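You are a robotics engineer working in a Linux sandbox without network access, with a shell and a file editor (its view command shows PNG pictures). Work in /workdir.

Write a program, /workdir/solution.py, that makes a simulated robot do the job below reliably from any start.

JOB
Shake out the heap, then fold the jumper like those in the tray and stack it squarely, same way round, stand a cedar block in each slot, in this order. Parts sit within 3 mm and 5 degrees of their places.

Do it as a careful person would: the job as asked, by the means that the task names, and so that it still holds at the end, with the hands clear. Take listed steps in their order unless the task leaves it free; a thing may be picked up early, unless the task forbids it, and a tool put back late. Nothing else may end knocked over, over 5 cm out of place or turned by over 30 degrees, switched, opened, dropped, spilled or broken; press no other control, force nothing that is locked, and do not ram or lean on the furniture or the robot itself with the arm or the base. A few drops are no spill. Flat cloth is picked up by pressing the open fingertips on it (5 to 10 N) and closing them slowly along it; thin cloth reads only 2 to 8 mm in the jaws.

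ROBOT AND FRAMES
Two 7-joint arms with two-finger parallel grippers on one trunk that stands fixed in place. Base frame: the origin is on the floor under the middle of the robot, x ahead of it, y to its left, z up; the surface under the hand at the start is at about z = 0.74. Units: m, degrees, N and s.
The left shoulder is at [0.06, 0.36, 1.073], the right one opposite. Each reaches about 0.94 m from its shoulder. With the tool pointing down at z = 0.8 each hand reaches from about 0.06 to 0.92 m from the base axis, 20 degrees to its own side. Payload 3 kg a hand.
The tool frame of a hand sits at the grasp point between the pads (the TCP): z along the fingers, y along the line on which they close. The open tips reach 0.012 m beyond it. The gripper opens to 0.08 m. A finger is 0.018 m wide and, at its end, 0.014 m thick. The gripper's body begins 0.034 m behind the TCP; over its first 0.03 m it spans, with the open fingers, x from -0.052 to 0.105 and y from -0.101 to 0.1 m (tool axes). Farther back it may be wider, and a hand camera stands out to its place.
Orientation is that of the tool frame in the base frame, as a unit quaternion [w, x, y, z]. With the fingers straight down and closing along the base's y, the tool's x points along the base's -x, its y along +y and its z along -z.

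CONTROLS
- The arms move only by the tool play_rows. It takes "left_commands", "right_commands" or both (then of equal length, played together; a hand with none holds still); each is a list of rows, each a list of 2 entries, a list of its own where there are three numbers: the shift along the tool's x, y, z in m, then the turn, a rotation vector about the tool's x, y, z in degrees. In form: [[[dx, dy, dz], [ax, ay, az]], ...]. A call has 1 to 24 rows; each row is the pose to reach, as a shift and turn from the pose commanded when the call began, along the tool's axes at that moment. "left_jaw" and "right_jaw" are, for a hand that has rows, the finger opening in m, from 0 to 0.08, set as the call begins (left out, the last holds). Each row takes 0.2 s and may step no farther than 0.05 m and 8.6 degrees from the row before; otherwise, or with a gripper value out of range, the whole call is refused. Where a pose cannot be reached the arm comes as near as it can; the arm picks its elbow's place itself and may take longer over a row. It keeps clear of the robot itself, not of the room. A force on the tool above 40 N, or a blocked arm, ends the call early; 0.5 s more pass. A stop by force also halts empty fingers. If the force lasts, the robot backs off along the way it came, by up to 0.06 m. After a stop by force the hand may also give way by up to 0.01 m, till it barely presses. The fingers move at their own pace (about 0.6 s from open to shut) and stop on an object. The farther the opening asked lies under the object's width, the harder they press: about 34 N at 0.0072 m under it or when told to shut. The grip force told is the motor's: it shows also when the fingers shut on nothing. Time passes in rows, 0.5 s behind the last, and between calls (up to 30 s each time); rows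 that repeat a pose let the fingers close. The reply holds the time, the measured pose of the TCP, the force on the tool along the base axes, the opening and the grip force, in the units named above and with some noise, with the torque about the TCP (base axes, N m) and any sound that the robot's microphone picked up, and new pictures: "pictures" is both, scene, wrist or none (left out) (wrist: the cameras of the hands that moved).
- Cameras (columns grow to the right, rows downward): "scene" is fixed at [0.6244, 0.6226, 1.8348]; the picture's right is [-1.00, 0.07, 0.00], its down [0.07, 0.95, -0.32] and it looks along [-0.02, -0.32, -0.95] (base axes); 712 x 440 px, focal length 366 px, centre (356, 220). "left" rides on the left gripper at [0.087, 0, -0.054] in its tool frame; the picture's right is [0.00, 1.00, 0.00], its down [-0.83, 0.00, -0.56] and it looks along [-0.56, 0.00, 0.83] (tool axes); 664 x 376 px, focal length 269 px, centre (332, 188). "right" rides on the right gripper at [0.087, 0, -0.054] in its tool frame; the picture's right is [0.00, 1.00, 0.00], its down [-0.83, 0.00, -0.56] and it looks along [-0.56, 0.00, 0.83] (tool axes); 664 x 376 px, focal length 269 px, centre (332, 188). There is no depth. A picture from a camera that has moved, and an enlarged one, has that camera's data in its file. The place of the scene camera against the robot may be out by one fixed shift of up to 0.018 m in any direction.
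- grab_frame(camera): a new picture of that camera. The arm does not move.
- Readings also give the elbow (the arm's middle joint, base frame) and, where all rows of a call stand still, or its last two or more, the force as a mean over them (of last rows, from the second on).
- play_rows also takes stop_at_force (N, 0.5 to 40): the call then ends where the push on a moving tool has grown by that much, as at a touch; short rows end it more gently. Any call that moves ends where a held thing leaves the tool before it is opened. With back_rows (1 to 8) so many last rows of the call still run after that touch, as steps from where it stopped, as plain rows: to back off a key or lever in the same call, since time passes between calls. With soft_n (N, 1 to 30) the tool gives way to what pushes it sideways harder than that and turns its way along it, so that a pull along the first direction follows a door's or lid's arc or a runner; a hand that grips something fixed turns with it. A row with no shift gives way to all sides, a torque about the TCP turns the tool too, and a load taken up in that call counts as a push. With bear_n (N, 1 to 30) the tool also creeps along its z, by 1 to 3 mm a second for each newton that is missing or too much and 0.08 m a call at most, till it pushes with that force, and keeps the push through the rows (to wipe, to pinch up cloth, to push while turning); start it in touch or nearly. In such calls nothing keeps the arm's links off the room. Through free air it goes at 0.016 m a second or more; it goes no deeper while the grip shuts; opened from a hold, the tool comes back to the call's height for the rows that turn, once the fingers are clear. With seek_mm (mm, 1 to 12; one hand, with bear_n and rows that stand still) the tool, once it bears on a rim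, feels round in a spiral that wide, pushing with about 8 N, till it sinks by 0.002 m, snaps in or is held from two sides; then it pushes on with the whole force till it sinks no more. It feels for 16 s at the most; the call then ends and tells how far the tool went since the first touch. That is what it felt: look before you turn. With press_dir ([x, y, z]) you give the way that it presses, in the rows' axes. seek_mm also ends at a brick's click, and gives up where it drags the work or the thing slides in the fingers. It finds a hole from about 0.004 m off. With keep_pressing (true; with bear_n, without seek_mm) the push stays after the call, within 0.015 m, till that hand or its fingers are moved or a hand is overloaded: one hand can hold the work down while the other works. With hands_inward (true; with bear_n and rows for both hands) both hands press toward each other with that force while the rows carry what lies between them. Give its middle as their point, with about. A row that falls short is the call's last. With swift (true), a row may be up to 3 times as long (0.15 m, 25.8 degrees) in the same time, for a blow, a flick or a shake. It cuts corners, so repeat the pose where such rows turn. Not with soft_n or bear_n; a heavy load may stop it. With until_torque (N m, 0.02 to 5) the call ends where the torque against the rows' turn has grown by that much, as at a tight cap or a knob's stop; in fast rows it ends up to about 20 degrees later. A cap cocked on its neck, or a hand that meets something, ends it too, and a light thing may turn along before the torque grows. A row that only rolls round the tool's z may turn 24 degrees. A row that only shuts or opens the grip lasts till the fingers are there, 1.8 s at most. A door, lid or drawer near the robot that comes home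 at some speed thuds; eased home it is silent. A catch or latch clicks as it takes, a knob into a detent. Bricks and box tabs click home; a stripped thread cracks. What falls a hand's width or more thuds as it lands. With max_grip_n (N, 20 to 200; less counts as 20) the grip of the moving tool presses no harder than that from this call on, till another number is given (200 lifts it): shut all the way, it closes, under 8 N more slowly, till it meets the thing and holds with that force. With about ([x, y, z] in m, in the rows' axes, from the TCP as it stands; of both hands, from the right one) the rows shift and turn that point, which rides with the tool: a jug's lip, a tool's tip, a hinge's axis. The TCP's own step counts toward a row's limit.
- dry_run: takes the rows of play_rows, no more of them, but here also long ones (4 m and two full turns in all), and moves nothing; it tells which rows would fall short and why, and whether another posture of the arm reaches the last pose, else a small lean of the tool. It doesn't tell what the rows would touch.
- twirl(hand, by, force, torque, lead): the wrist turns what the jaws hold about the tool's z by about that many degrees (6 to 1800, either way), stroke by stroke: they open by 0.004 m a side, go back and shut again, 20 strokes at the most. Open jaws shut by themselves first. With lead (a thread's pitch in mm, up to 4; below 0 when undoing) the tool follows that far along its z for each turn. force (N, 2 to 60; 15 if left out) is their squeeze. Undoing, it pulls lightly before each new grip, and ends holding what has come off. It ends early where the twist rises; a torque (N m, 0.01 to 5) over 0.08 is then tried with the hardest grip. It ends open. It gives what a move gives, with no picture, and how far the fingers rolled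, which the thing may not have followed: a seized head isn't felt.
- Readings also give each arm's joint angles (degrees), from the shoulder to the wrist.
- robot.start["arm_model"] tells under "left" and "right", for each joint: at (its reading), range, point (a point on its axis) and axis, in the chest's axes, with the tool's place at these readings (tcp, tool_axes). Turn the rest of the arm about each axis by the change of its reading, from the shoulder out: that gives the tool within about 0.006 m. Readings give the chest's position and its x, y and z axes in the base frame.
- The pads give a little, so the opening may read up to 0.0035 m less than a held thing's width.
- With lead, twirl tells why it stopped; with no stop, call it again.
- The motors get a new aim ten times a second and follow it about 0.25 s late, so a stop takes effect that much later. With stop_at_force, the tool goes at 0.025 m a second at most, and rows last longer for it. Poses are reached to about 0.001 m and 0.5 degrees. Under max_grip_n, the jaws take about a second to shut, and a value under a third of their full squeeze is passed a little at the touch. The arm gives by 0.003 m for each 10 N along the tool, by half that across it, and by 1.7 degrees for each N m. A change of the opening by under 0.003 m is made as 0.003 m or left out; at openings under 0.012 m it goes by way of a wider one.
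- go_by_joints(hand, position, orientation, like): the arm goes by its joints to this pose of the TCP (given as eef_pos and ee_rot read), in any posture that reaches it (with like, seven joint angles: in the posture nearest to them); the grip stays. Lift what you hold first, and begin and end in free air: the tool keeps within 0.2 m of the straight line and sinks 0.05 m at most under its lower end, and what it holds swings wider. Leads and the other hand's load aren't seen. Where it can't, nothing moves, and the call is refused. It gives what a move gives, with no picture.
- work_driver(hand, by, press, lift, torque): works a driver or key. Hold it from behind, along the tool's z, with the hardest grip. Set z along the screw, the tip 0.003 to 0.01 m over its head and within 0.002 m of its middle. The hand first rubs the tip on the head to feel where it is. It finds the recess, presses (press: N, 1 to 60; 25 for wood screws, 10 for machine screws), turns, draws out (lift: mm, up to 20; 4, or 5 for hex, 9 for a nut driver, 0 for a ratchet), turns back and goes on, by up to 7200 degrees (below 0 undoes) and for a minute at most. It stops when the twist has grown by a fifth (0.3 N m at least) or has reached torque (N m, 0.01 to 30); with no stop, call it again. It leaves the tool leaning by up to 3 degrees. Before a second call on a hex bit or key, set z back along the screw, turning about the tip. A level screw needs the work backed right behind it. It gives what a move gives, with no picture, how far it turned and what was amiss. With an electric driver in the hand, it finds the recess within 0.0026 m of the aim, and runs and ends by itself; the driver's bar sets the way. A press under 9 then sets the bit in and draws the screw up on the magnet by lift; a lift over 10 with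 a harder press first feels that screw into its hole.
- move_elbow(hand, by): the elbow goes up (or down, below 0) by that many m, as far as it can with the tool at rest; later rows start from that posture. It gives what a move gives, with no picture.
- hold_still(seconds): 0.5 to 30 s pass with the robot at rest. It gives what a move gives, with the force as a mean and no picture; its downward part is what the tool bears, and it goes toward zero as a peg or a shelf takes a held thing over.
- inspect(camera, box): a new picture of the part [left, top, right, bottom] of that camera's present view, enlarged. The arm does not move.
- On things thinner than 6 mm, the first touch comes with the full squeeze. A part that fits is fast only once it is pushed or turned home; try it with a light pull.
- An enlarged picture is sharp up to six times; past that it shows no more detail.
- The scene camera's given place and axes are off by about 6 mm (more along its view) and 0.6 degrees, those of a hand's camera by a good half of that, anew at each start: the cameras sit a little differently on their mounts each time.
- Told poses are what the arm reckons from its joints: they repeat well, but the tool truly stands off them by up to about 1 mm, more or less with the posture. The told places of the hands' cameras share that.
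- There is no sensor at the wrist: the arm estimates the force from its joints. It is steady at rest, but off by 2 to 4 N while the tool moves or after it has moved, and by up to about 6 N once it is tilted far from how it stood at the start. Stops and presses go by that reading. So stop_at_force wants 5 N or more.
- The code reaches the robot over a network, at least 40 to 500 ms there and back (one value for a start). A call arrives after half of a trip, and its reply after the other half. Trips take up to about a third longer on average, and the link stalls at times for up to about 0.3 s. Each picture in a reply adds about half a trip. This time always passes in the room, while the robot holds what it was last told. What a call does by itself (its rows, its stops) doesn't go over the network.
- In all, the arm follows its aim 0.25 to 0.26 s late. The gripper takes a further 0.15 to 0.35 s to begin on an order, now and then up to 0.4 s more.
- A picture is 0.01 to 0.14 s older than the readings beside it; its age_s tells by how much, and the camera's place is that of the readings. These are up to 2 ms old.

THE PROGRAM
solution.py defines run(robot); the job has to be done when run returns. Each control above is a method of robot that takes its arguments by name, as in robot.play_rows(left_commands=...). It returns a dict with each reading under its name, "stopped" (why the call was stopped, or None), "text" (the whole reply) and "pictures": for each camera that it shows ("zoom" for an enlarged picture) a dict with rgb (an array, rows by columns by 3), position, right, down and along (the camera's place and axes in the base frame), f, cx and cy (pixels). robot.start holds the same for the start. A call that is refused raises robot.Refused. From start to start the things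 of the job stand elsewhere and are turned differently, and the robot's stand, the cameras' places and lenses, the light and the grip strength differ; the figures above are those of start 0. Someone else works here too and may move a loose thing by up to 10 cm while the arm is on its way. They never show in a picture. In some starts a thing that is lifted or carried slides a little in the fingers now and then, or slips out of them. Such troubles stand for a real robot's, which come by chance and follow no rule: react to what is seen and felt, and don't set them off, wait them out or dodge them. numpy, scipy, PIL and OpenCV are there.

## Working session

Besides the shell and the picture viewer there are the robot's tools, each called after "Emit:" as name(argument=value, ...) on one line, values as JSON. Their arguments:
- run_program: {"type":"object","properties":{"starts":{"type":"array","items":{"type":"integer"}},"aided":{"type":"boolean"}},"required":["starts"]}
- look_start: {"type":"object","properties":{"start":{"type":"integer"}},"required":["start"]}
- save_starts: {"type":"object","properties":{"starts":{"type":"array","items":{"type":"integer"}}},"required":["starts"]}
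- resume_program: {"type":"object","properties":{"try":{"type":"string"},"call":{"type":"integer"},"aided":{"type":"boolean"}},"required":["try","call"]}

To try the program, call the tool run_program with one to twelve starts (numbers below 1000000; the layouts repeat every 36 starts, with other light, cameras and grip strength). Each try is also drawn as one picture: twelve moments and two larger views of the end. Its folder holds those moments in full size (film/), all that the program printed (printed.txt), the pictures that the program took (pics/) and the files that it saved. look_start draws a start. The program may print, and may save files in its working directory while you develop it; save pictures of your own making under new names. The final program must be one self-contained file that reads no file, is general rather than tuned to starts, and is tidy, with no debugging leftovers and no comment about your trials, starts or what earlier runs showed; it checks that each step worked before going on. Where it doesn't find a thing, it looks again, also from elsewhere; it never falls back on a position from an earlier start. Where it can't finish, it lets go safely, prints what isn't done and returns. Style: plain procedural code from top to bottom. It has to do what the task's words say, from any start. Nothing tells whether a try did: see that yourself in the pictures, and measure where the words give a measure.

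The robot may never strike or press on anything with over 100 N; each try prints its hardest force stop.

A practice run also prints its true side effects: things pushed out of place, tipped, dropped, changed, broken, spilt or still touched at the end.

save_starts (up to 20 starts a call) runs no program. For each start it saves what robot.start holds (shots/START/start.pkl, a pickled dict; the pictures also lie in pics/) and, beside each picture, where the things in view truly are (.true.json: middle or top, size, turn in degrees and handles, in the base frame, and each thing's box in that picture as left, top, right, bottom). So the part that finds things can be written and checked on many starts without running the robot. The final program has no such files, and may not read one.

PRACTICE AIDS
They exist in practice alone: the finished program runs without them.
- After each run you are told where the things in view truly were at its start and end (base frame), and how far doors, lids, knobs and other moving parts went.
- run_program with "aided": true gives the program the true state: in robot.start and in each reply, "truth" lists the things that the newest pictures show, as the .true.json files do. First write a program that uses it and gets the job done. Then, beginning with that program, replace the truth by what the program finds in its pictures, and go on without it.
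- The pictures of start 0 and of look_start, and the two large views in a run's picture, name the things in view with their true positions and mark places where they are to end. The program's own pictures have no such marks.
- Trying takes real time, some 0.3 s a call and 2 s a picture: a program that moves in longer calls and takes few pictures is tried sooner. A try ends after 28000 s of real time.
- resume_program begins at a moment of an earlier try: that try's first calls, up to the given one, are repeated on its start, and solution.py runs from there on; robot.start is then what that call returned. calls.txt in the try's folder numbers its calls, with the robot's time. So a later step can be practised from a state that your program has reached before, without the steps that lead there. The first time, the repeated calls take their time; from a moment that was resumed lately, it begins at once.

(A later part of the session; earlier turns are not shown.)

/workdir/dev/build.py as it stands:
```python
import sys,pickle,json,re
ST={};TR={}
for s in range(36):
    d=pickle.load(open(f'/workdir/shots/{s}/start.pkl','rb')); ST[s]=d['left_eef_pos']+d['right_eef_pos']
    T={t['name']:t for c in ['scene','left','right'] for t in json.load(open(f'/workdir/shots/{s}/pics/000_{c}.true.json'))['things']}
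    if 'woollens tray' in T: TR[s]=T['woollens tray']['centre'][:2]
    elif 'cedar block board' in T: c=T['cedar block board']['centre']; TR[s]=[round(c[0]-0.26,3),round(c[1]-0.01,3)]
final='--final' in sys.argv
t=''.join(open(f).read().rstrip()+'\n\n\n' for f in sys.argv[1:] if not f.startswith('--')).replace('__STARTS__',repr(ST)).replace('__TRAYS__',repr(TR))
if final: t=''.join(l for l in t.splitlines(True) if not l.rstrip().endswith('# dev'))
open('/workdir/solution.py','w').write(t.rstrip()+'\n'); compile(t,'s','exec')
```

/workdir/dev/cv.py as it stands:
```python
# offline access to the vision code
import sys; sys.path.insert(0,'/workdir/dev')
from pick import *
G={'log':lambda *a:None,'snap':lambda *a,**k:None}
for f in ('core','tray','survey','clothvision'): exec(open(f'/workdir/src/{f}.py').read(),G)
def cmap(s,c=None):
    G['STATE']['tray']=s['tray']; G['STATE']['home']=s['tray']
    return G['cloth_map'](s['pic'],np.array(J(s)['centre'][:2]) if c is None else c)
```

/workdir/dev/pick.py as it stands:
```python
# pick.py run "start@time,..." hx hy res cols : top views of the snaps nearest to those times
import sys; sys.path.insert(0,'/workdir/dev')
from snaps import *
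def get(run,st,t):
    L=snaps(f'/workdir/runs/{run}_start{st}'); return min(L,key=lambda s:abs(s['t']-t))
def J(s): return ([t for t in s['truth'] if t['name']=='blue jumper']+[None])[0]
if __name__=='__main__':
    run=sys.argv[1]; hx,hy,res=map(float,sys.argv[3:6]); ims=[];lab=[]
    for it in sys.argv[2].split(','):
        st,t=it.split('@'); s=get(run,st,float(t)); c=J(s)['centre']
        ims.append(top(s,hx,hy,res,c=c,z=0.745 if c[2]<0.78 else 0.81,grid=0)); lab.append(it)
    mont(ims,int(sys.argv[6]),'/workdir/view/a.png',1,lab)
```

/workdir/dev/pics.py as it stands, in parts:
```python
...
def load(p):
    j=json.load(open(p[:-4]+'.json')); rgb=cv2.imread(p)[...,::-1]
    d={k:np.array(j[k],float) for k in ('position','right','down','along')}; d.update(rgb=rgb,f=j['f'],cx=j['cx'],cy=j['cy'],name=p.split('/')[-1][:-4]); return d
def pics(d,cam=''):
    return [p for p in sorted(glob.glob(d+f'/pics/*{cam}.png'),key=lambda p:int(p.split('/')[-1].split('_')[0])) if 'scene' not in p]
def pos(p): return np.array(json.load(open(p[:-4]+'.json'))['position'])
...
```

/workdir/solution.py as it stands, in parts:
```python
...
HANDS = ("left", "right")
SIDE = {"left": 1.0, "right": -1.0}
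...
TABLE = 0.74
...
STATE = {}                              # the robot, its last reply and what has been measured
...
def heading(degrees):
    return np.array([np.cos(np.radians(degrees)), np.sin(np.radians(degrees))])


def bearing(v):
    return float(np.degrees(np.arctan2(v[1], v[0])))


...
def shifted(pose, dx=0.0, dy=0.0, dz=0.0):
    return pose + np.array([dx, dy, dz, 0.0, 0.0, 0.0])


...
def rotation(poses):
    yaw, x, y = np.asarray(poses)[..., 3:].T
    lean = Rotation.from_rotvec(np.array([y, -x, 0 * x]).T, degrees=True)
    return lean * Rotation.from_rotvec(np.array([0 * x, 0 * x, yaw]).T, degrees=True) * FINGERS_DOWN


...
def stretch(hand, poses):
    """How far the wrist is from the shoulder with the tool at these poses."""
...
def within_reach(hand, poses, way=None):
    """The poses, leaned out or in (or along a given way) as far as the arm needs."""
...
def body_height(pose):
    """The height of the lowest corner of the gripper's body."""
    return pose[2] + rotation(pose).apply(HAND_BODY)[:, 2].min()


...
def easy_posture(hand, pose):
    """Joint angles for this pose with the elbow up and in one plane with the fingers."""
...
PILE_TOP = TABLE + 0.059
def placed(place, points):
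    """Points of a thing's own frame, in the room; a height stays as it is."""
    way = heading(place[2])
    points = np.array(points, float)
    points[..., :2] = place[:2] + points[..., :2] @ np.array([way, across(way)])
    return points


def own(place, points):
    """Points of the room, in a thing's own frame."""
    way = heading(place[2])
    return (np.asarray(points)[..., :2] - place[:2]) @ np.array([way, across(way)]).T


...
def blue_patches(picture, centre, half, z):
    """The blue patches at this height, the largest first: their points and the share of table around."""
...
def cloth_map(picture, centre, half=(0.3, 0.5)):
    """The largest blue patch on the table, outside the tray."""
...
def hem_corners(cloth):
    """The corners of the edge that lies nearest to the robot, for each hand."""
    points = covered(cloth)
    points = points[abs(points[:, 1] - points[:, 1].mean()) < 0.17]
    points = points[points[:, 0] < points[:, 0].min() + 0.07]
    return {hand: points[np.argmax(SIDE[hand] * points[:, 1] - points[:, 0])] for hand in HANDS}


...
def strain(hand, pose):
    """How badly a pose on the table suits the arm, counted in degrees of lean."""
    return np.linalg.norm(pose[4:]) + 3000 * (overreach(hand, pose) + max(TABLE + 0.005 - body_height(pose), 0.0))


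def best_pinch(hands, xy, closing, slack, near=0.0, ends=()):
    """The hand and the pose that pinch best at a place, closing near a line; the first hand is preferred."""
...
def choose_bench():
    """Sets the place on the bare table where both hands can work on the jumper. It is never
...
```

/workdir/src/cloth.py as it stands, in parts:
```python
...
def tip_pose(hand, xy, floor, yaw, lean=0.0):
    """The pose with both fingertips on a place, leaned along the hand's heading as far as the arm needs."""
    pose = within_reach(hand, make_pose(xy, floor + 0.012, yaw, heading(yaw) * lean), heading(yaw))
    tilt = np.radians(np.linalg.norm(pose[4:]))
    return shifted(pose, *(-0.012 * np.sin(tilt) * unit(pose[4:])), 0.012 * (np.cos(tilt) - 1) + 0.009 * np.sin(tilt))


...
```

```bash
cd /workdir; cat dev/pics.py; sed -n 1,200p dev/dry.py; sed -n 330,470p runs/022_start286/calls.txt | awk '{printf "%s:%s%s ", $1,$2,substr($4,1,2)}' | fold -w 200; sed -n 139,152p runs/022_start286/calls.txt; ls runs/022_start286/film
```

```text
# pictures of a final-build run
import sys; sys.path.insert(0,'/workdir/dev')
from cv import *
import json,re
def load(p):
    j=json.load(open(p[:-4]+'.json')); rgb=cv2.imread(p)[...,::-1]
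    d={k:np.array(j[k],float) for k in ('position','right','down','along')}; d.update(rgb=rgb,f=j['f'],cx=j['cx'],cy=j['cy'],name=p.split('/')[-1][:-4]); return d
def pics(d,cam=''):
    return [p for p in sorted(glob.glob(d+f'/pics/*{cam}.png'),key=lambda p:int(p.split('/')[-1].split('_')[0])) if 'scene' not in p]
def pos(p): return np.array(json.load(open(p[:-4]+'.json'))['position'])
def view(pic,place,hx,hy,res,z,lines=(),vs=(-0.092,0.092)):
    P=G['placed'](np.array(place,float),G['grid']((0,0),(hx,hy),z,res))[::-1,::-1]
    im=np.stack([G['sample'](pic,pic['rgb'][...,k],P) for k in range(3)],-1)
    im=np.clip(im*170/np.percentile(im[...,2],85),0,255).astype(np.uint8).copy()
    for v in vs: x=int((hy-v)/res); im[::6,x]=(255,255,0)
    for u in lines: y=int((hx-u)/res); im[y,::6]=(255,255,0)
    return im
# dry rehearsal of solution.py with synthetic cloth maps: Python errors, reach, body height
import sys,os,json,re; sys.path.insert(0,'/workdir/dev'); os.chdir('/workdir/tmp')
from fake import *; import cv2
TR=eval(os.popen("cd /workdir; python3 - <<'X'\nimport re\nexec(open('dev/build.py').read().split('final=')[0]); print(TR)\nX").read())
for st in map(int,sys.argv[1:]):
    G={}; exec(open('/workdir/solution.py').read(),G); S=G['STATE']; x0,y0=TR.get(st,(.482,-.36))
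    pic=dict(pickle.load(open(f'/workdir/shots/{st}/start.pkl','rb'))['pictures']['left'])
    rob=Fake(st,pic); G['snap']=lambda *a,**k:None; worst={}
    def names():
        f=sys._getframe(1); N=[]
        while f: N.append(f.f_code.co_name); f=f.f_back
        return N
    def trace(paths,options):
        N=[n for n in names()[1:] if n not in('play','move','travel','trace','attempt','set_jaws','let_go','pinch','carry','come_over','park','see_jumper','<dictcomp>','swing','insist','lay_over')][0]
        for h,P in paths.items():
            for p in list(P)+[G['pose_of'](h)]:
                if p is None: continue
                w=worst.setdefault(N+h[0],[0,0,9,999]); w[:]=[max(w[0],np.linalg.norm(p[4:])),max(w[1],G['overreach'](h,p)),min(w[2],G['body_height'](p)),min(w[3],G['wrist_room'](h,p,p[3]))]
    G['trace']=trace
    def ft(): S['tray']=np.r_[x0,y0,0.]; S['wood']=0
    G['find_tray']=ft; G['check_tray']=lambda:(pic,np.r_[S['tray'][:2]-[0.026,0],0.])
    def sl(goal): S['tray']=goal
    G['slide_tray']=sl; G['front_seam']=lambda *a:(0.0,(0,0)); G['overhang']=lambda w:(G['look']('right',G['placed'](S['pile'],0.102*w),0.36),0.0)[1]
    def cm(picture,centre,half=(0.3,0.5)):
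        N=names(); P=G['grid'](centre,half,0.744,0.002)[...,:2]; b=S['bench']; m=np.zeros(P.shape[:2],np.uint8)
        def poly(Q): cv2.fillPoly(m,[((np.array(Q)-P[0,0])/0.002)[:,::-1].astype(np.int32)],1)
        def sym(Q,o): Q=np.array(Q); poly(np.r_[Q,Q[::-1]*[1,-1]]+o)
        F=b+[-0.135,0]
        if 'take_end' in N or 'find_jumper' in N: c=np.array([x0+0.37,y0+0.74]); poly(c+[[.1,.1],[.1,-.1],[.01,-.1],[.01,-.125],[-.01,-.125],[-.01,-.1],[-.1,-.1],[-.1,.1]])
        elif 'drape' in N: poly([[.48,centre[1]],[.52,centre[1]],[.6,b[1]+.3],[.4,b[1]+.3]])
        elif 'find_hem' in N: sym([[-.21,.128],[-.09,.147],[0.1,.3],[0.13,0.28],[0,.15]],b+[0.0,0])
        elif 'open_out' in N: sym([[0,.045],[.04,.15],[-0.01,.3],[.025,.32],[.155,.149],[.25,.143],[.353,.124]],F+[0.017,0])
        elif 'shake_out' in N: sym([[0,.045],[.045,.15],[.27,.35],[.3,.31],[.155,.149],[.25,.143],[.353,.124]],F+[0.017,0])
        elif 'fold_side' in N:
            S['n']=S.get('n',0)+1
            if S['n']%2: sym([[0,.045],[.03,.09],[.17,.27],[.2,.25],[.15,.09],[.353,.12]],F)
            else: sym([[0,.09],[.353,.09]],F)
        elif 'tuck_in' in N or 'take_shoulders' in N: sym([[0,.09],[.353,.09]],F)
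        else: sym([[.175,.09],[.35,.09]],F)
        return P,m>0
    G['cloth_map']=cm
    if 'stand_blocks' in G: G['stand_blocks']=lambda:None
    print('==',st,x0,y0); G['run'](rob)
    print('  ',rob.calls,'calls;',' '.join('%s:%d/%d/%d/%d'%(k,w[0],1000*w[1],1000*(w[2]-0.74),w[3]) for k,w in worst.items() if w[0]>22 or w[1]>0.001 or w[2]<0.748 or w[3]<20))
330:791.2pl 331:792.5pl 332:794.9go 333:798.6pl 334:801.3go 335:803.6go 336:805.1pl 337:806.7pl 338:810.8pl 339:812.9pl 340:814.2pl 341:815.6pl 342:816.9pl 343:818.2pl 344:821.1go 345:822.5pl 346:823.
8pl 347:824.9pl 348:827.5go 349:831.0pl 350:833.8go 351:835.4pl 352:836.9pl 353:838.5pl 354:844.6pl 355:848.4pl 356:853.5pl 357:859.2pl 358:862.2pl 359:864.7go 360:866.3pl 361:867.8pl 362:869.6pl 363:
872.7pl 364:876.4pl 365:879.0pl 366:883.7pl 367:885.0pl 368:886.4pl 369:887.7pl 370:890.6go 371:894.5pl 372:896.2pl 373:899.6go 374:901.6pl 375:903.1pl 376:905.2pl 377:908.4pl 378:912.1pl 379:913.4pl 
380:914.8pl 381:918.1pl 382:921.1go 383:922.7pl 384:924.2pl 385:930.4pl 386:934.1pl 387:935.5pl 388:937.0pl 389:940.1pl 390:944.9go 391:947.2go 392:949.5pl 393:951.0pl 394:954.0pl 395:956.4pl 396:958.
5pl 397:959.8pl 398:962.3go 399:966.9pl 400:971.6go 401:974.1go 402:975.6pl 403:977.2pl 404:978.7pl 405:981.0pl 406:985.4pl 407:989.3pl 408:991.4pl 409:992.3pl 410:993.8pl 411:995.1pl 412:998.9go 413:
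1003.4pl 414:1006.6go 415:1008.3pl 416:1009.9pl 417:1011.8pl 418:1015.2pl 419:1016.5pl 420:1018.0pl 421:1021.3pl 422:1024.2go 423:1025.7pl 424:1027.3pl 425:1028.8pl 426:1030.5pl 427:1034.1pl 428:1035.
5pl 429:1036.8pl 430:1040.1pl 431:1042.8pl 432:1044.1pl 433:1045.9go 434:1048.0pl 435:1049.5pl 436:1051.0pl 437:1057.2pl 438:1058.9pl 439:1060.1pl 440:1062.2pl 441:1064.7pl 442:1067.0go 443:1068.7pl 4
44:1070.3pl 445:1072.0pl 446:1073.6pl 447:1074.9pl 448:1076.3pl 449:1077.6pl 450:1080.0go 451:1081.5pl 452:1083.1pl 453:1085.0pl 454:1089.0pl 455:1094.7pl 456:1096.1pl 457:1099.2pl 458:1102.0go 459:11
03.5pl 460:1105.1pl 461:1106.6pl 462:1112.8pl 463:1114.7pl 464:1116.1pl 465:1117.4pl 466:1120.2pl 467:1122.4go 468:1124.1pl 469:1125.6pl 470:1127.4pl 139 352.0 s play_rows
140 355.1 s play_rows
141 357.9 s go_by_joints
142 360.2 s go_by_joints
143 361.7 s play_rows
144 362.8 s play_rows
145 363.7 s play_rows
146 364.7 s play_rows
147 365.8 s play_rows
148 368.7 s play_rows
149 369.9 s play_rows
150 373.4 s go_by_joints
151 374.8 s play_rows
152 376.1 s play_rows
00_0s.png
01_53s.png
02_94s.png
03_155s.png
04_223s.png
05_352s.png
06_493s.png
07_719s.png
08_845s.png
09_1044s.png
10_1222s.png
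11_1481s.png
```

```bash
cd /workdir; sed -n 660,740p solution.py; grep -n "def hem_corners" -A22 solution.py; cat dev/cv.py | head -40; cat runs/022_start286/pics/176_left.json; python3 - <<'X'
import cv2,numpy as np
a=cv2.imread('/workdir/runs/022_start286/film/06_493s.png'); print(a.shape)
h,w=a.shape[:2]
b=a[int(.25*h):int(.95*h),int(.42*w):int(.95*w)]
b=cv2.resize(b,None,fx=3,fy=3,interpolation=cv2.INTER_CUBIC)
cv2.imwrite('/workdir/view/b.png',b)
X
```

```text
    points = own(place, covered(cloth))
    return np.max(side * points[abs(points[:, 0] - u) < 0.008, 1], initial=0.0)


def near_edge(cloth, place, v):
    """Where along a place the cloth begins, at this distance from its middle line."""
    points = own(place, covered(cloth))
    return np.min(points[abs(points[:, 1] - v) < 0.008, 0], initial=points[:, 0].max())


def square_on_fold(cloth, turn):
    """The place of a square like the pile's that has the fold of the folded jumper as its near edge."""
    fold = far_edge(cloth, np.r_[covered(cloth).mean(0), turn + 180], 0.065)
    aside = np.mean([side * edge_at(cloth, fold, side, u) for side in (1.0, -1.0) for u in (-0.03, -0.05)])
    return np.r_[placed(fold, (0.004 - PILE_HALF, aside)), fold[2] - 180]


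def middle_line(cloth, turn):
    """The place of the near end of the folded cloth's middle line, and the cloth's length."""
    place = np.r_[covered(cloth).mean(0), turn]
    points = own(place, covered(cloth))
    low, high = np.percentile(points[:, 0], [0.2, 99.8])
    near, far = (points[abs(points[:, 0] - low - share * (high - low)) < 0.04].mean(0) for share in (0.25, 0.78))
    way = unit(far - near)
    return np.r_[placed(place, near + way * (low - near[0])), turn + bearing(way)], high - low


def widths(cloth, place, length):
    """The widths of the folded cloth along its middle line."""
    return np.array([edge_at(cloth, place, 1.0, u) + edge_at(cloth, place, -1.0, u)
                     for u in np.arange(0.045, length - 0.02, 0.015)])


# ---------------------------------------------------------------- handling cloth

def tip_pose(hand, xy, floor, yaw, lean=0.0):
    """The pose with both fingertips on a place, leaned along the hand's heading as far as the arm needs."""
    pose = within_reach(hand, make_pose(xy, floor + 0.012, yaw, heading(yaw) * lean), heading(yaw))
    tilt = np.radians(np.linalg.norm(pose[4:]))
    return shifted(pose, *(-0.012 * np.sin(tilt) * unit(pose[4:])), 0.012 * (np.cos(tilt) - 1) + 0.009 * np.sin(tilt))


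def lay_pose(hand, xy, floor, yaw, lean=(0.0, 0.0)):
    """The pose with the fingertips over a place, high enough for the body of a leaning gripper."""
    pose = within_reach(hand, make_pose(xy, floor + 0.012, yaw, lean))
    return shifted(pose, dz=max(TABLE + 0.012 - body_height(pose), 0.0))


def strain(hand, pose):
    """How badly a pose on the table suits the arm, counted in degrees of lean."""
    return np.linalg.norm(pose[4:]) + 3000 * (overreach(hand, pose) + max(TABLE + 0.005 - body_height(pose), 0.0))


def best_pinch(hands, xy, closing, slack, near=0.0, ends=()):
    """The hand and the pose that pinch best at a place, closing near a line; the first hand is preferred."""
    choices = []
    for hand in hands:
        onward = max([strain(hand, lay_pose(hand, end, TABLE, 0.0)) for end in ends], default=0.0)
        for turn in range(-slack, slack + 1, 15):
            for yaw in jaw_yaws(hand, xy, heading(bearing(closing) + turn)):
                pose = tip_pose(hand, xy, TABLE, yaw)
                cost = strain(hand, pose) + 0.5 * onward + 0.4 * abs(turn) + 0.1 * abs(yaw - near)
                choices.append((cost + 10 * hands.index(hand), hand, pose))
    return min(choices, key=lambda choice: choice[0])[1:]


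def park(hand):
    """Takes a hand out of the other's way."""
    if not arrived(hand, within_reach(hand, rest_pose(hand))):
        travel(hand, rest_pose(hand))


def come_over(goals):
    """Brings the hands over these poses; a hand that has none makes way."""
    if len(goals) == 1:
        park(OTHER[next(iter(goals))])
    middle = np.mean([pose[1] for pose in goals.values()])
    for hand in sorted(goals, key=lambda hand: SIDE[hand] * (pose_of(hand)[1] - middle)):
        travel(hand, shifted(goals[hand], dy=0.05 * SIDE[hand] * (len(goals) - 1), dz=0.16))


602:def hem_corners(cloth):
603-    """The corners of the edge that lies nearest to the robot, for each hand."""
604-    points = covered(cloth)
605-    points = points[abs(points[:, 1] - points[:, 1].mean()) < 0.17]
606-    points = points[points[:, 0] < points[:, 0].min() + 0.07]
607-    return {hand: points[np.argmax(SIDE[hand] * points[:, 1] - points[:, 0])] for hand in HANDS}
608-
609-
610-def far_edge(cloth, place, half=0.08):
611-    """The place of the cloth's far edge, by its part on both sides of a place's middle line."""
612-    points = own(place, covered(cloth))
613-    vs = np.linspace(-half, half, 17)
614-    us = [np.max(points[abs(points[:, 1] - v) < 0.003, 0], initial=0.0) for v in vs]
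615-    slope, distance = np.polyfit(vs, us, 1)
616-    return np.r_[placed(place, (distance, 0.0)), place[2] - np.degrees(np.arctan(slope))]
617-
618-
619-def fit_lines(cloth, place, line, turns):
620-    """The place at which a line and its mirror image lie on the cloth's edge, and how far each stays off it."""
621-    points, mask = cloth
622-    distance = (ndimage.distance_transform_edt(~mask) - ndimage.distance_transform_edt(mask)) * CELL
623-    shifts = grid((0.0, 0.0), (0.035, 0.045), 0.0, 0.001).reshape(-1, 3)[:, :2]
624-    fits = []
# offline access to the vision code
import sys; sys.path.insert(0,'/workdir/dev')
from pick import *
G={'log':lambda *a:None,'snap':lambda *a,**k:None}
for f in ('core','tray','survey','clothvision'): exec(open(f'/workdir/src/{f}.py').read(),G)
def cmap(s,c=None):
    G['STATE']['tray']=s['tray']; G['STATE']['home']=s['tray']
    return G['cloth_map'](s['pic'],np.array(J(s)['centre'][:2]) if c is None else c)
{"position": [0.4308, 0.2779, 1.2398], "right": [0.004, 1.0, -0.001], "down": [0.9841, -0.0037, 0.1773], "along": [0.1773, -0.0016, -0.9841], "f": 269.3, "cx": 332.0, "cy": 188.0, "age_s": 0.116}(400, 640, 3)
```

View /workdir/view/b.png

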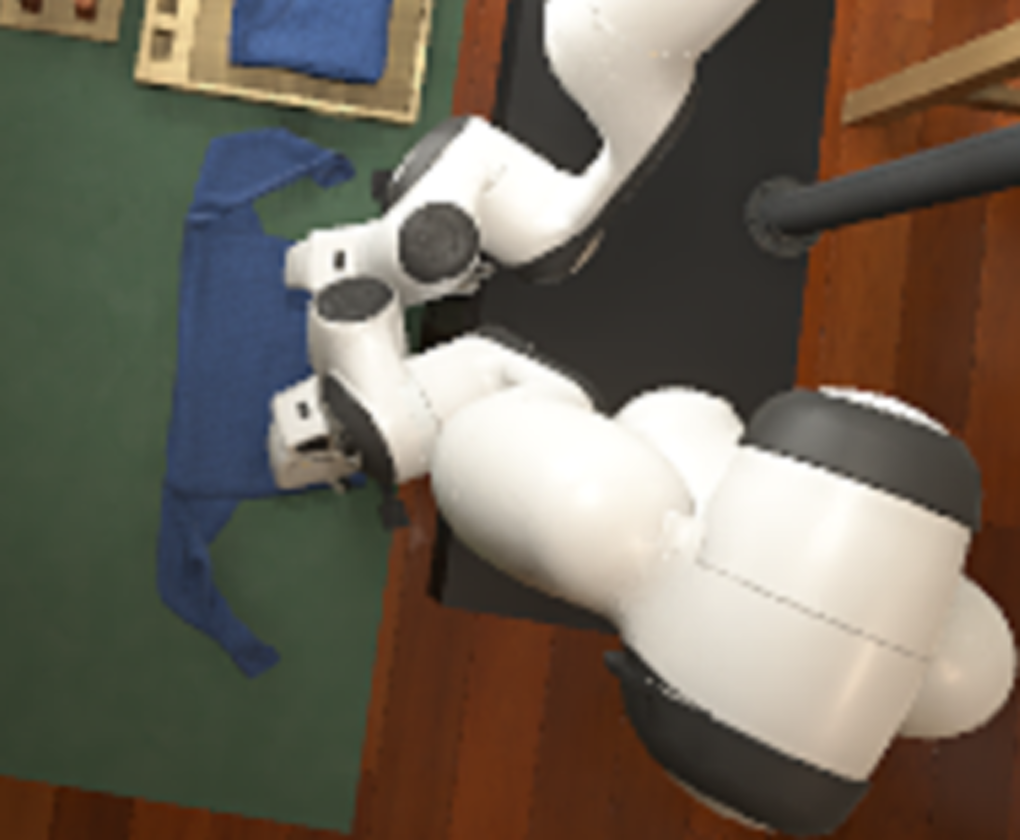

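```bash
cd /workdir; cat > tmp/t60.py <<'X'
import sys,glob; sys.path.insert(0,'/workdir/dev')
from pics import load,pics,pos
import numpy as np
np.set_printoptions(precision=3,suppress=True,linewidth=200)
G={}; exec(open(sys.argv[1]).read(),G); globals().update({k:v for k,v in G.items() if not k.startswith('__')})
STATE['tray']=STATE['home']=np.array([0.432,-0.16,0.]); choose_bench(); print(STATE['bench'])
for n in ('154','176','236','294','424','442'):
    p=load(f'runs/022_start286/pics/{n}_left.png')
    cloth=cloth_map(p,STATE['bench']-[0.05,0]); c=hem_corners(cloth)
    along=c['left']-c['right']; hem=np.r_[(c['left']+c['right'])/2,bearing(along)-90]; width=np.linalg.norm(along)
    print(n,hem,width)
    for hand in HANDS:
        v=SIDE[hand]*(width/2-0.014)
        g=best_pinch([hand],placed(hem,(0.006,v)),heading(hem[2]),15,-90*SIDE[hand])[1]
        print('   ',hand,g,round(strain(hand,g),1),stretch(hand,g), 'above',within_reach(hand,shifted(g,dz=0.06))[3:], 'flange',g[:3]-0.207*rotation(g).as_matrix()[:,2])
X
python3 tmp/t60.py solution.py
```

```text
[0.48 0.28]
154 [0.261 0.269 4.185] 0.24665765749313381
    left [  0.262   0.371   0.755 -70.815 -14.624  42.029] 51.5 0.2397718804174313 above [-70.815 -21.115  41.69 ] flange [0.309 0.234 0.903]
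    right [ 0.275  0.16   0.752 94.185  0.     0.   ] 0.0 0.48853728931900425 above [94.185  0.     0.   ] flange [0.275 0.16  0.959]
176 [0.266 0.265 5.484] 0.25114935795259385
    left [  0.264   0.369   0.755 -69.516 -15.047  40.281] 45.1 0.23971389602551602 above [-69.516 -21.042  40.018] flange [0.314 0.237 0.906]
    right [ 0.283  0.155  0.752 95.484  0.     0.   ] 0.0 0.4861669220047773 above [95.484  0.     0.   ] flange [0.283 0.155 0.959]
236 [0.276 0.257 6.494] 0.24758836806279916
    left [  0.272   0.36    0.755 -68.506 -14.289  36.288] 39.0 0.23926034184648612 above [-68.506 -19.789  36.295] flange [0.32  0.239 0.916]
    right [ 0.294  0.149  0.752 96.494  0.     0.   ] 0.0 0.48556805577814427 above [96.494  0.     0.   ] flange [0.294 0.149 0.959]
294 [0.271 0.268 2.309] 0.24820153101864645
    left [  0.275   0.371   0.755 -72.691 -12.347  39.621] 41.5 0.23826772985473982 above [-72.691 -18.839  39.299] flange [0.316 0.24  0.91 ]
    right [ 0.281  0.158  0.752 92.309  0.     0.   ] 0.0 0.48902834874138895 above [92.309  0.     0.   ] flange [0.281 0.158 0.959]
424 [ 0.279  0.314 -2.309] 0.24820153101864645
    left [   0.291    0.429    0.755 -107.309   -7.438  -23.868] 36.6 0.23832853262864448 above [-107.309  -11.752  -25.149] flange [0.317 0.512 0.942]
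    right [ 0.281  0.204  0.752 87.691  0.     0.   ] 0.0 0.529767976568305 above [87.691  0.     0.   ] flange [0.281 0.204 0.959]
442 [ 0.283  0.315 -2.291] 0.2501999200639363
    left [   0.295    0.43     0.755 -107.291   -6.985  -22.438] 26.8 0.23819552421144577 above [-107.291  -11.295  -23.729] flange [0.319 0.509 0.944]
    right [ 0.285  0.204  0.752 87.709  0.     0.   ] 0.0 0.531202792112764 above [87.709  0.     0.   ] flange [0.285 0.204 0.959]
```

```bash
cd /workdir; cat > tmp/t61.py <<'X'
import sys,glob,os,json
import numpy as np
np.set_printoptions(precision=3,suppress=True,linewidth=200)
G={}; exec(open(sys.argv[1]).read(),G); globals().update({k:v for k,v in G.items() if not k.startswith('__')})
exec(open('dev/build.py').read().split('final=')[0].replace('sys.argv','[]') if 0 else '')
TR=eval(os.popen("cd /workdir; python3 - <<'Y'\nimport re\nexec(open('dev/build.py').read().split('final=')[0]); print(TR)\nY").read())
from collections import defaultdict
by=defaultdict(list)
for st in range(36): by[TR.get(st,(.482,-.36))].append(st)
for (x,y),sts in sorted(by.items(),key=lambda k:-k[0][1]):
    STATE['tray']=STATE['home']=np.array([x,y,0.]); choose_bench(); b=STATE['bench']
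    out=[]
    for dx,dy,t in ((-0.215,-0.012,4),(-0.205,0,0),(-0.2,0.03,-2),(-0.225,0,0)):
        hem=np.r_[b+[dx,dy],t]; g={}
        for hand in HANDS:
            v=SIDE[hand]*(0.125-0.014)
            g[hand]=best_pinch([hand],placed(hem,(0.006,v)),heading(hem[2]),15,-90*SIDE[hand])[1]
        fl={h:g[h][:3]-0.207*rotation(g[h]).as_matrix()[:,2] for h in HANDS}
        out.append('L%2d R%2d gap %.2f'%(strain('left',g['left']),strain('right',g['right']),np.linalg.norm(fl['left']-fl['right'])))
    print((x,y),sts,b,' | '.join(out))
X
python3 tmp/t61.py solution.py; grep -l "cannot follow" runs/01[5-9]*/printed.txt runs/02*/printed.txt; ls runs | awk -F'_start' '{l=$2%36; if (l==34||l==0||l==1||l==2||l==5||l==33||l==35||l==32) printf "%s(%d) ",$0,l}'
```

```text
runs/020_start237/printed.txt
runs/022_start286/printed.txt
005_start2(2) 006_start2(2) 006_start35(35) 008_start2(2) 008_start34(34) 009_start2(2) 009_start34(34) 010_start0(0) 010_start1(1) 011_start0(0) 011_start1(1) 011_start2(2) 011_start34(34) 012_start0(0) 012_start1(1) 012_start2(2) 012_start34(34) 013_start0(0) 013_start1(1) 013_start2(2) 013_start34(34) 014_start0(0) 014_start1(1) 014_start2(2) 014_start34(34) 015_start0(0) 015_start1(1) 015_start2(2) 015_start34(34) 016_start0(0) 016_start2(2) 016_start33(33) 016_start34(34) 017_start69(33) 018_start106(34) 018_start72(0) 018_start73(1) 018_start74(2) 018_start77(5) 019_start108(0) 019_start109(1) 019_start110(2) 019_start113(5) 019_start142(34) 019_start144(0) 020_start216(0) 020_start217(1) 020_start218(2) 020_start221(5) 022_start286(34) Traceback (most recent call last):
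  File "/workdir/tmp/t61.py", line 9, in <module>
    for st in range(36): by[TR.get(st,(.482,-.36))].append(st)
                         ~~^^^^^^^^^^^^^^^^^^^^^^^^
TypeError: unhashable type: 'list'
```

```bash
cd /workdir; sed -i 's/by\[TR.get(st,(.482,-.36))\]/by[tuple(TR.get(st,(.482,-.36)))]/' tmp/t61.py; python3 tmp/t61.py solution.py; for r in 014_start34 015_start34 016_start34 018_start106; do echo == $r; grep -i -E "not |anew|trouble|hem" runs/$r/printed.txt | head -12; done
```

```text
(0.432, -0.06) [0] [0.462 0.34 ] L35 R 0 gap 0.35 | L27 R 0 gap 0.32 | L26 R 0 gap 0.31 | L32 R 0 gap 0.34
(0.432, -0.16) [34] [0.48 0.28] L47 R 0 gap 0.10 | L42 R 0 gap 0.10 | L39 R 0 gap 0.31 | L38 R 0 gap 0.36
(0.432, -0.26) [15, 26, 33] [0.52 0.18] L22 R 0 gap 0.14 | L19 R 0 gap 0.15 | L15 R 0 gap 0.17 | L27 R 0 gap 0.12
(0.432, -0.31) [12, 25, 32] [0.52 0.16] L17 R 0 gap 0.16 | L14 R 0 gap 0.17 | L17 R 0 gap 0.16 | L22 R 0 gap 0.14
(0.482, -0.31) [17, 19, 24] [0.52 0.16] L17 R 0 gap 0.16 | L14 R 0 gap 0.17 | L17 R 0 gap 0.16 | L22 R 0 gap 0.14
(0.432, -0.36) [3, 5, 9, 10, 29] [0.52 0.16] L17 R 0 gap 0.16 | L14 R 0 gap 0.17 | L17 R 0 gap 0.16 | L22 R 0 gap 0.14
(0.482, -0.36) [11, 22, 23] [0.52 0.16] L17 R 0 gap 0.16 | L14 R 0 gap 0.17 | L17 R 0 gap 0.16 | L22 R 0 gap 0.14
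(0.532, -0.36) [13] [0.562 0.16 ] L 0 R 0 gap 0.22 | L 0 R 0 gap 0.22 | L 0 R 0 gap 0.22 | L 0 R 0 gap 0.22
(0.482, -0.41) [1, 4, 7, 27, 35] [0.52 0.13] L10 R 0 gap 0.18 | L 5 R 0 gap 0.20 | L 9 R 0 gap 0.19 | L15 R 0 gap 0.17
(0.432, -0.41) [31] [0.52 0.13] L10 R 0 gap 0.18 | L 5 R 0 gap 0.20 | L 9 R 0 gap 0.19 | L15 R 0 gap 0.17
(0.432, -0.46) [2, 6, 8, 14, 16] [0.52  0.115] L 6 R 0 gap 0.20 | L 0 R 0 gap 0.22 | L 4 R 0 gap 0.20 | L11 R 0 gap 0.18
(0.382, -0.46) [20] [0.52  0.115] L 6 R 0 gap 0.20 | L 0 R 0 gap 0.22 | L 4 R 0 gap 0.20 | L11 R 0 gap 0.18
(0.382, -0.51) [28] [ 0.52 -0.1 ] L 0 R 0 gap 0.22 | L 0 R 0 gap 0.22 | L 0 R 0 gap 0.22 | L 0 R 6 gap 0.20
(0.432, -0.56) [18, 30] [ 0.52 -0.1 ] L 0 R 0 gap 0.22 | L 0 R 0 gap 0.22 | L 0 R 0 gap 0.22 | L 0 R 6 gap 0.20
(0.382, -0.71) [21] [ 0.52 -0.16] L 0 R20 gap 0.15 | L 0 R14 gap 0.17 | L 0 R 4 gap 0.20 | L 0 R22 gap 0.14
== 014_start34
== 015_start34
Not done: standing the blocks; the jumper does not come to lie flat.
== 016_start34
== 018_start106
Not done neatly: the jumper is stacked, but its collar is off the middle.
```

```bash
cd /workdir; for r in 014_start0 015_start0 016_start0 018_start72 020_start216 014_start34 015_start34 016_start34 018_start106 017_start69 020_start231; do echo "== $r  end: $(tail -1 runs/$r/calls.txt)"; grep -i -E "^not |anew|cannot|trouble|does not|bench" runs/$r/printed.txt | cut -c1-160 | head -10; done; diff <(grep -A10 "^def choose_bench" runs/018_start106/solution.py) <(grep -A10 "^def choose_bench" solution.py); grep -A8 "^def choose_bench" runs/016_start34/solution.py
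```

```text
== 014_start0  end: 122 279.4 s play_rows
    raise Trouble("an arm cannot follow its way")
<run_path>.Trouble: an arm cannot follow its way
== 015_start0  end: 177 421.8 s go_by_joints
Not done: folding and stacking the jumper, standing the blocks; no cloth is between the pads.
== 016_start0  end: 223 501.9 s go_by_joints
== 018_start72  end: 125 304.5 s go_by_joints
Not done: folding and stacking the jumper, standing the blocks; stopped in row 4 (right hand): the force on the tool passed its limit at 40 N (the readings are 
== 020_start216  end: 191 440.1 s go_by_joints
== 014_start34  end: 116 299.0 s go_by_joints
== 015_start34  end: 227 578.7 s go_by_joints
Not done: standing the blocks; the jumper does not come to lie flat.
== 016_start34  end: 159 400.8 s go_by_joints
== 018_start106  end: 219 508.6 s go_by_joints
Not done neatly: the jumper is stacked, but its collar is off the middle.
== 017_start69  end: 213 468.5 s go_by_joints
== 020_start231  end: 251 527.4 s go_by_joints
Not shaken out yet: the hem does not lie straight.
6c6
<         STATE["middle"] = np.clip(-0.1, y + 0.4, y + 0.6)
---
>         STATE["middle"] = np.clip(-0.1, y + 0.4, y + 0.55)
def choose_bench():
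    """Sets the place on the bare table where both hands can work on the jumper."""
    x, y = STATE["tray"][:2]
    STATE["middle"] = y + np.interp(y, [-0.71, -0.65, -0.38, -0.28, -0.16, -0.06], [0.6, 0.54, 0.54, 0.44, 0.44, 0.4])
    STATE["bench"] = np.array([max(0.52 - 0.4 * max(STATE["middle"] - 0.18, 0.0), x + 0.03), STATE["middle"]])


def find_jumper(spot):
    """The map of the jumper; it is sought at this place first, then all over the table."""
```

```bash
cd /workdir; cat > tmp/t62.py <<'X'
# outline of each final stack against the true pile, from the pictures taken over its four edges
import sys,glob,os; sys.path.insert(0,'/workdir/dev')
from pics import load,pics,pos
import numpy as np
np.set_printoptions(precision=0,suppress=True,linewidth=200)
G={}; exec(open('solution.py').read(),G); globals().update({k:v for k,v in G.items() if not k.startswith('__')})
TR=eval(os.popen("cd /workdir; python3 - <<'Y'\nimport re\nexec(open('dev/build.py').read().split('final=')[0]); print(TR)\nY").read())
for d in sorted(glob.glob('runs/022_start*')):
    st=int(d.split('start')[-1]); x0,y0=TR.get(st%36,(.482,-.36))
    if y0<-0.485: y0=-0.45
    P=pics(d,'right'); k=[i for i,p in enumerate(P) if abs(pos(p)[2]-1.04)<0.008 and abs(pos(p)[1]-y0)<0.03 and pos(p)[0]<x0+0.03][-1]
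    pile=np.r_[x0-0.026,y0+0.002 if y0!=-0.45 else pos(P[k])[1],0.0]; out=[]
    for j,turn in enumerate((0,90,180,270)):
        pic=load(P[k+1+j]); pts=blue_patches(pic,pile,(0.25,0.25),PILE_TOP+0.008)[0][0]
        out.append(1000*(np.percentile(own(pile,pts)@heading(turn),99.9)-0.092))
    out=np.array(out); print(st,'beyond the pile (mm) front/left/back/right',out,' size',184+out[0]+out[2].round(),184+out[1]+out[3].round())
X
python3 tmp/t62.py
```

```text
255 beyond the pile (mm) front/left/back/right [ 2.  4. -0.  4.]  size 186.00000000000026 192.0000000000003
256 beyond the pile (mm) front/left/back/right [ 0.  6.  2. -2.]  size 186.0000000000003 188.0000000000003
258 beyond the pile (mm) front/left/back/right [-2.  0.  2.  6.]  size 184.0000000000003 190.0000000000003
259 beyond the pile (mm) front/left/back/right [-4. -2.  2.  8.]  size 182.0000000000003 190.0000000000003
261 beyond the pile (mm) front/left/back/right [ 0. -6.  2. 14.]  size 186.0000000000003 192.0000000000003
264 beyond the pile (mm) front/left/back/right [ 0. 10. -4.  2.]  size 180.0000000000003 196.0000000000003
270 beyond the pile (mm) front/left/back/right [-8.  0.  8.  8.]  size 184.00000000000028 192.0000000000003
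271 beyond the pile (mm) front/left/back/right [ 4.  2. -0. 10.]  size 188.0000000000003 196.0000000000003
273 beyond the pile (mm) front/left/back/right [-4.  0.  6.  8.]  size 186.0000000000003 192.0000000000003
275 beyond the pile (mm) front/left/back/right [-6.  2.  8. -2.]  size 186.0000000000003 184.0000000000003
283 beyond the pile (mm) front/left/back/right [ 0.  2. -2.  6.]  size 182.0000000000003 192.0000000000003
286 beyond the pile (mm) front/left/back/right [ 8. -6. -2. 10.]  size 190.00000000000026 188.0000000000003
```

```bash
cd /workdir; cat > tmp/t63.py <<'X'
import sys,glob
import numpy as np
np.set_printoptions(precision=3,suppress=True,linewidth=200)
G={}; exec(open('solution.py').read(),G); globals().update({k:v for k,v in G.items() if not k.startswith('__')})
import pickle
class R: start=pickle.load(open('shots/34/start.pkl','rb'))
STATE['robot']=R
for hem in ([0.261,0.269,4.2],[0.276,0.257,6.5],[0.271,0.268,2.3],[0.25,0.25,0],[0.28,0.22,0],[0.285,0.17,0],[0.27,0.17,4]):
    hem=np.array(hem); xy=placed(hem,(0.006,0.11)); print(hem,xy)
    r=best_pinch(['right'],placed(hem,(0.006,-0.11)),heading(hem[2]),15,90)[1]
    fl=lambda g:g[:3]-0.207*rotation(g).as_matrix()[:,2]
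    for name,g in [('now',best_pinch(['left'],xy,heading(hem[2]),15,-90)[1])]+[(t,tip_pose('left',xy,TABLE,hem[2]-90+t)) for t in (-30,-45,-60,45,60)]:
        print('   ',name,g,'strain %.0f body %.3f gap %.3f'%(strain('left',g),body_height(g)-TABLE,np.linalg.norm(fl(g)-fl(r))),easy_posture('left',g).round())
X
python3 tmp/t63.py; grep -n "def turn_hem" -A20 src/cloth.py
```

```text
[0.261 0.269 4.2  ] [0.259 0.379]
    now [  0.262   0.371   0.755 -70.8   -14.635  42.025] strain 51 body 0.003 gap 0.100 [ 88.  33. -50. 169.  -1.  26. -36.]
    -30 [   0.262    0.386    0.755 -115.8    -15.886  -32.862] strain 112 body -0.020 gap 0.341 [ -82.   24.   48.  169.    3.   26. -150.]
    -45 [   0.263    0.384    0.755 -130.8    -20.909  -24.224] strain 83 body -0.012 gap 0.314 [ -64.   18.   40.  169.    6.   26. -159.]
    -60 [   0.264    0.382    0.755 -145.8    -23.985  -16.3  ] strain 63 body -0.006 gap 0.289 [ -42.   14.   27.  169.    7.   26. -167.]
    45 [  0.264   0.375   0.755 -40.8   -24.602  21.236] strain 32 body 0.016 gap 0.163 [ 56.  19. -42. 169.  -5.  26. -23.]
    60 [  0.264   0.377   0.755 -25.8   -26.559  12.839] strain 30 body 0.019 gap 0.192 [ 35.  15. -29. 169.  -7.  26. -14.]
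[0.276 0.257 6.5  ] [0.27  0.367]
    now [  0.272   0.36    0.755 -68.5   -14.294  36.286] strain 39 body 0.009 gap 0.103 [ 84.  29. -51. 169.  -1.  24. -37.]
    -30 [   0.272    0.374    0.755 -113.5    -14.554  -33.473] strain 112 body -0.020 gap 0.341 [ -83.   26.   50.  169.    2.   24. -146.]
    -45 [   0.273    0.372    0.755 -128.5    -19.298  -24.261] strain 76 body -0.010 gap 0.311 [ -67.   20.   44.  169.    4.   24. -154.]
    -60 [   0.274    0.37     0.755 -143.5    -22.106  -16.358] strain 53 body -0.004 gap 0.285 [ -47.   15.   33.  169.    6.   24. -163.]
    45 [  0.274   0.363   0.755 -38.5   -22.304  17.742] strain 28 body 0.020 gap 0.165 [ 51.  17. -38. 169.  -6.  23. -21.]
    60 [  0.274   0.365   0.755 -23.5   -23.844  10.367] strain 26 body 0.022 gap 0.192 [ 30.  13. -24. 169.  -6.  23. -12.]
[0.271 0.268 2.3  ] [0.273 0.378]
    now [  0.275   0.371   0.755 -72.7   -12.341  39.623] strain 42 body 0.006 gap 0.101 [ 87.  33. -51. 169.   0.  23. -40.]
    -30 [   0.276    0.384    0.755 -117.7    -15.107  -28.775] strain 86 body -0.013 gap 0.329 [ -78.   23.   48.  169.    3.   23. -148.]
    -45 [   0.276    0.382    0.755 -132.7    -18.988  -20.578] strain 56 body -0.004 gap 0.302 [ -60.   17.   39.  169.    5.   22. -157.]
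    -60 [   0.277    0.381    0.755 -147.7    -21.554  -13.626] strain 40 body 0.000 gap 0.280 [ -39.   14.   26.  169.    6.   23. -167.]
    45 [  0.277   0.374   0.755 -42.7   -21.68   20.006] strain 30 body 0.019 gap 0.164 [ 57.  19. -43. 169.  -4.  23. -26.]
    60 [  0.277   0.376   0.755 -27.7   -23.02   12.086] strain 26 body 0.022 gap 0.192 [ 37.  15. -31. 169.  -6.  22. -17.]
[0.25 0.25 0.  ] [0.256 0.36 ]
    now [  0.258   0.352   0.755 -75.    -11.517  42.984] strain 51 body 0.003 gap 0.100 [ 92.  32. -49. 169.  -1.  27. -35.]
    -30 [   0.26     0.366    0.755 -120.     -19.     -32.909] strain 122 body -0.023 gap 0.346 [ -78.   25.   48.  169.    3.   27. -151.]
    -45 [   0.261    0.365    0.755 -135.     -23.688  -23.688] strain 92 body -0.015 gap 0.319 [ -60.   19.   40.  169.    6.   27. -159.]
    -60 [   0.261    0.363    0.755 -150.     -25.981  -15.   ] strain 69 body -0.008 gap 0.292 [ -39.   14.   28.  169.    7.   27. -167.]
    45 [  0.261   0.355   0.755 -45.    -23.688  23.688] strain 34 body 0.015 gap 0.162 [ 60.  19. -40. 169.  -6.  27. -21.]
    60 [  0.261   0.357   0.755 -30.    -25.981  15.   ] strain 30 body 0.018 gap 0.192 [ 39.  14. -28. 169.  -7.  27. -13.]
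[0.28 0.22 0.  ] [0.286 0.33 ]
    now [  0.288   0.324   0.755 -75.     -8.282  30.91 ] strain 32 body 0.016 gap 0.116 [ 87.  26. -51. 170.  -1.  19. -40.]
    -30 [   0.289    0.336    0.755 -120.     -16.     -27.713] strain 83 body -0.012 gap 0.327 [ -72.   26.   51.  170.    1.   19. -140.]
    -45 [   0.29     0.334    0.755 -135.     -18.738  -18.738] strain 47 body -0.002 gap 0.298 [ -56.   20.   45.  170.    3.   19. -148.]
    -60 [   0.29     0.332    0.755 -150.     -19.919  -11.5  ] strain 24 body 0.005 gap 0.273 [ -38.   15.   34.  169.    5.   19. -158.]
    45 [  0.289   0.327   0.755 -45.    -16.263  16.263] strain 23 body 0.026 gap 0.171 [ 53.  15. -34. 169.  -5.  19. -22.]
    60 [  0.29    0.328   0.754 -30.    -18.187  10.5  ] strain 21 body 0.028 gap 0.193 [ 34.  13. -21. 169.  -4.  19. -13.]
[0.285 0.17  0.   ] [0.291 0.28 ]
    now [  0.291   0.274   0.755 -90.     -0.     28.   ] strain 28 body 0.020 gap 0.119 [ 95.  26. -51. 170.   0.  14. -46.]
    -30 [   0.294    0.286    0.755 -120.     -16.25   -28.146] strain 86 body -0.013 gap 0.329 [ -65.   30.   52.  170.   -1.   14. -131.]
    -45 [   0.295    0.284    0.755 -135.     -17.678  -17.678] strain 37 body 0.001 gap 0.293 [ -50.   23.   48.  170.    1.   13. -137.]
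    -60 [   0.295    0.282    0.754 -150.     -17.754  -10.25 ] strain 20 body 0.009 gap 0.267 [ -34.   18.   40.  170.    2.   14. -147.]
    45 [  0.293   0.278   0.754 -45.    -11.667  11.667] strain 16 body 0.032 gap 0.182 [ 46.  14. -21. 170.  -3.  13. -17.]
    60 [  0.294   0.278   0.754 -30.    -13.423   7.75 ] strain 16 body 0.033 gap 0.197 [ 30.  13.  -9. 170.  -1.  13.  -7.]
[0.27 0.17 4.  ] [0.268 0.28 ]
    now [  0.269   0.274   0.755 -86.     -2.267  32.421] strain 32 body 0.016 gap 0.106 [ 99.  25. -50. 169.  -1.  20. -38.]
    -30 [   0.272    0.288    0.755 -116.     -19.069  -39.098] strain 157 body -0.033 gap 0.363 [ -76.   37.   52.  169.   -1.   21. -137.]
    -45 [   0.273    0.285    0.755 -131.     -22.962  -26.415] strain 102 body -0.017 gap 0.323 [ -62.   28.   51.  169.    0.   20. -140.]
    -60 [   0.273    0.283    0.755 -146.     -24.042  -16.217] strain 63 body -0.006 gap 0.289 [ -47.   21.   47.  169.    3.   20. -148.]
    45 [  0.272   0.277   0.754 -41.    -16.604  14.433] strain 22 body 0.027 gap 0.173 [ 45.  13. -19. 169.  -4.  20. -11.]
    60 [  0.272   0.278   0.754 -26.    -18.875   9.206] strain 21 body 0.028 gap 0.193 [ 27.  12.  -5. 169.  -1.  20.  -3.]
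286:def turn_hem(depth, high):
287-    """Turns the hem over a fold that lies this deep, if need be so high that the body hangs.
288-    Gives the place of the armpits."""
289-    _, hem, width = find_hem()
290-    grips, paths, strokes = {}, {}, {}
291-    for hand in HANDS:
292-        v = SIDE[hand] * (width / 2 - 0.014)
293-        grips[hand] = best_pinch([hand], placed(hem, (0.006, v)), heading(hem[2]), 15, -90 * SIDE[hand])[1]
294-        end, strokes[hand] = (lay_pose(hand, placed(hem, (2 * depth + more, v)), TABLE + 0.014, grips[hand][3])
295-                              for more in (0.0, 0.035))
296-        paths[hand] = arc(grips[hand], end, 0.14)
297-        if high:
298-            paths[hand] = [lay_pose(hand, placed(hem, (u, v)), TABLE + height, end[3]) for u, height in
299-                           ((0.02, 0.1), (0.07, 0.2), (0.025, 0.35), (0.105, 0.31), (0.28, 0.16), (0.38, 0.06))] + [end]
300-    come_over(grips)
301-    pinch(grips, 0.045)
302-    lay_over(paths, 0.04, strokes)
303-    return np.r_[placed(hem, (depth + 0.018, 0.0)), hem[2]]
304-
305-
306-def open_out(again):
```

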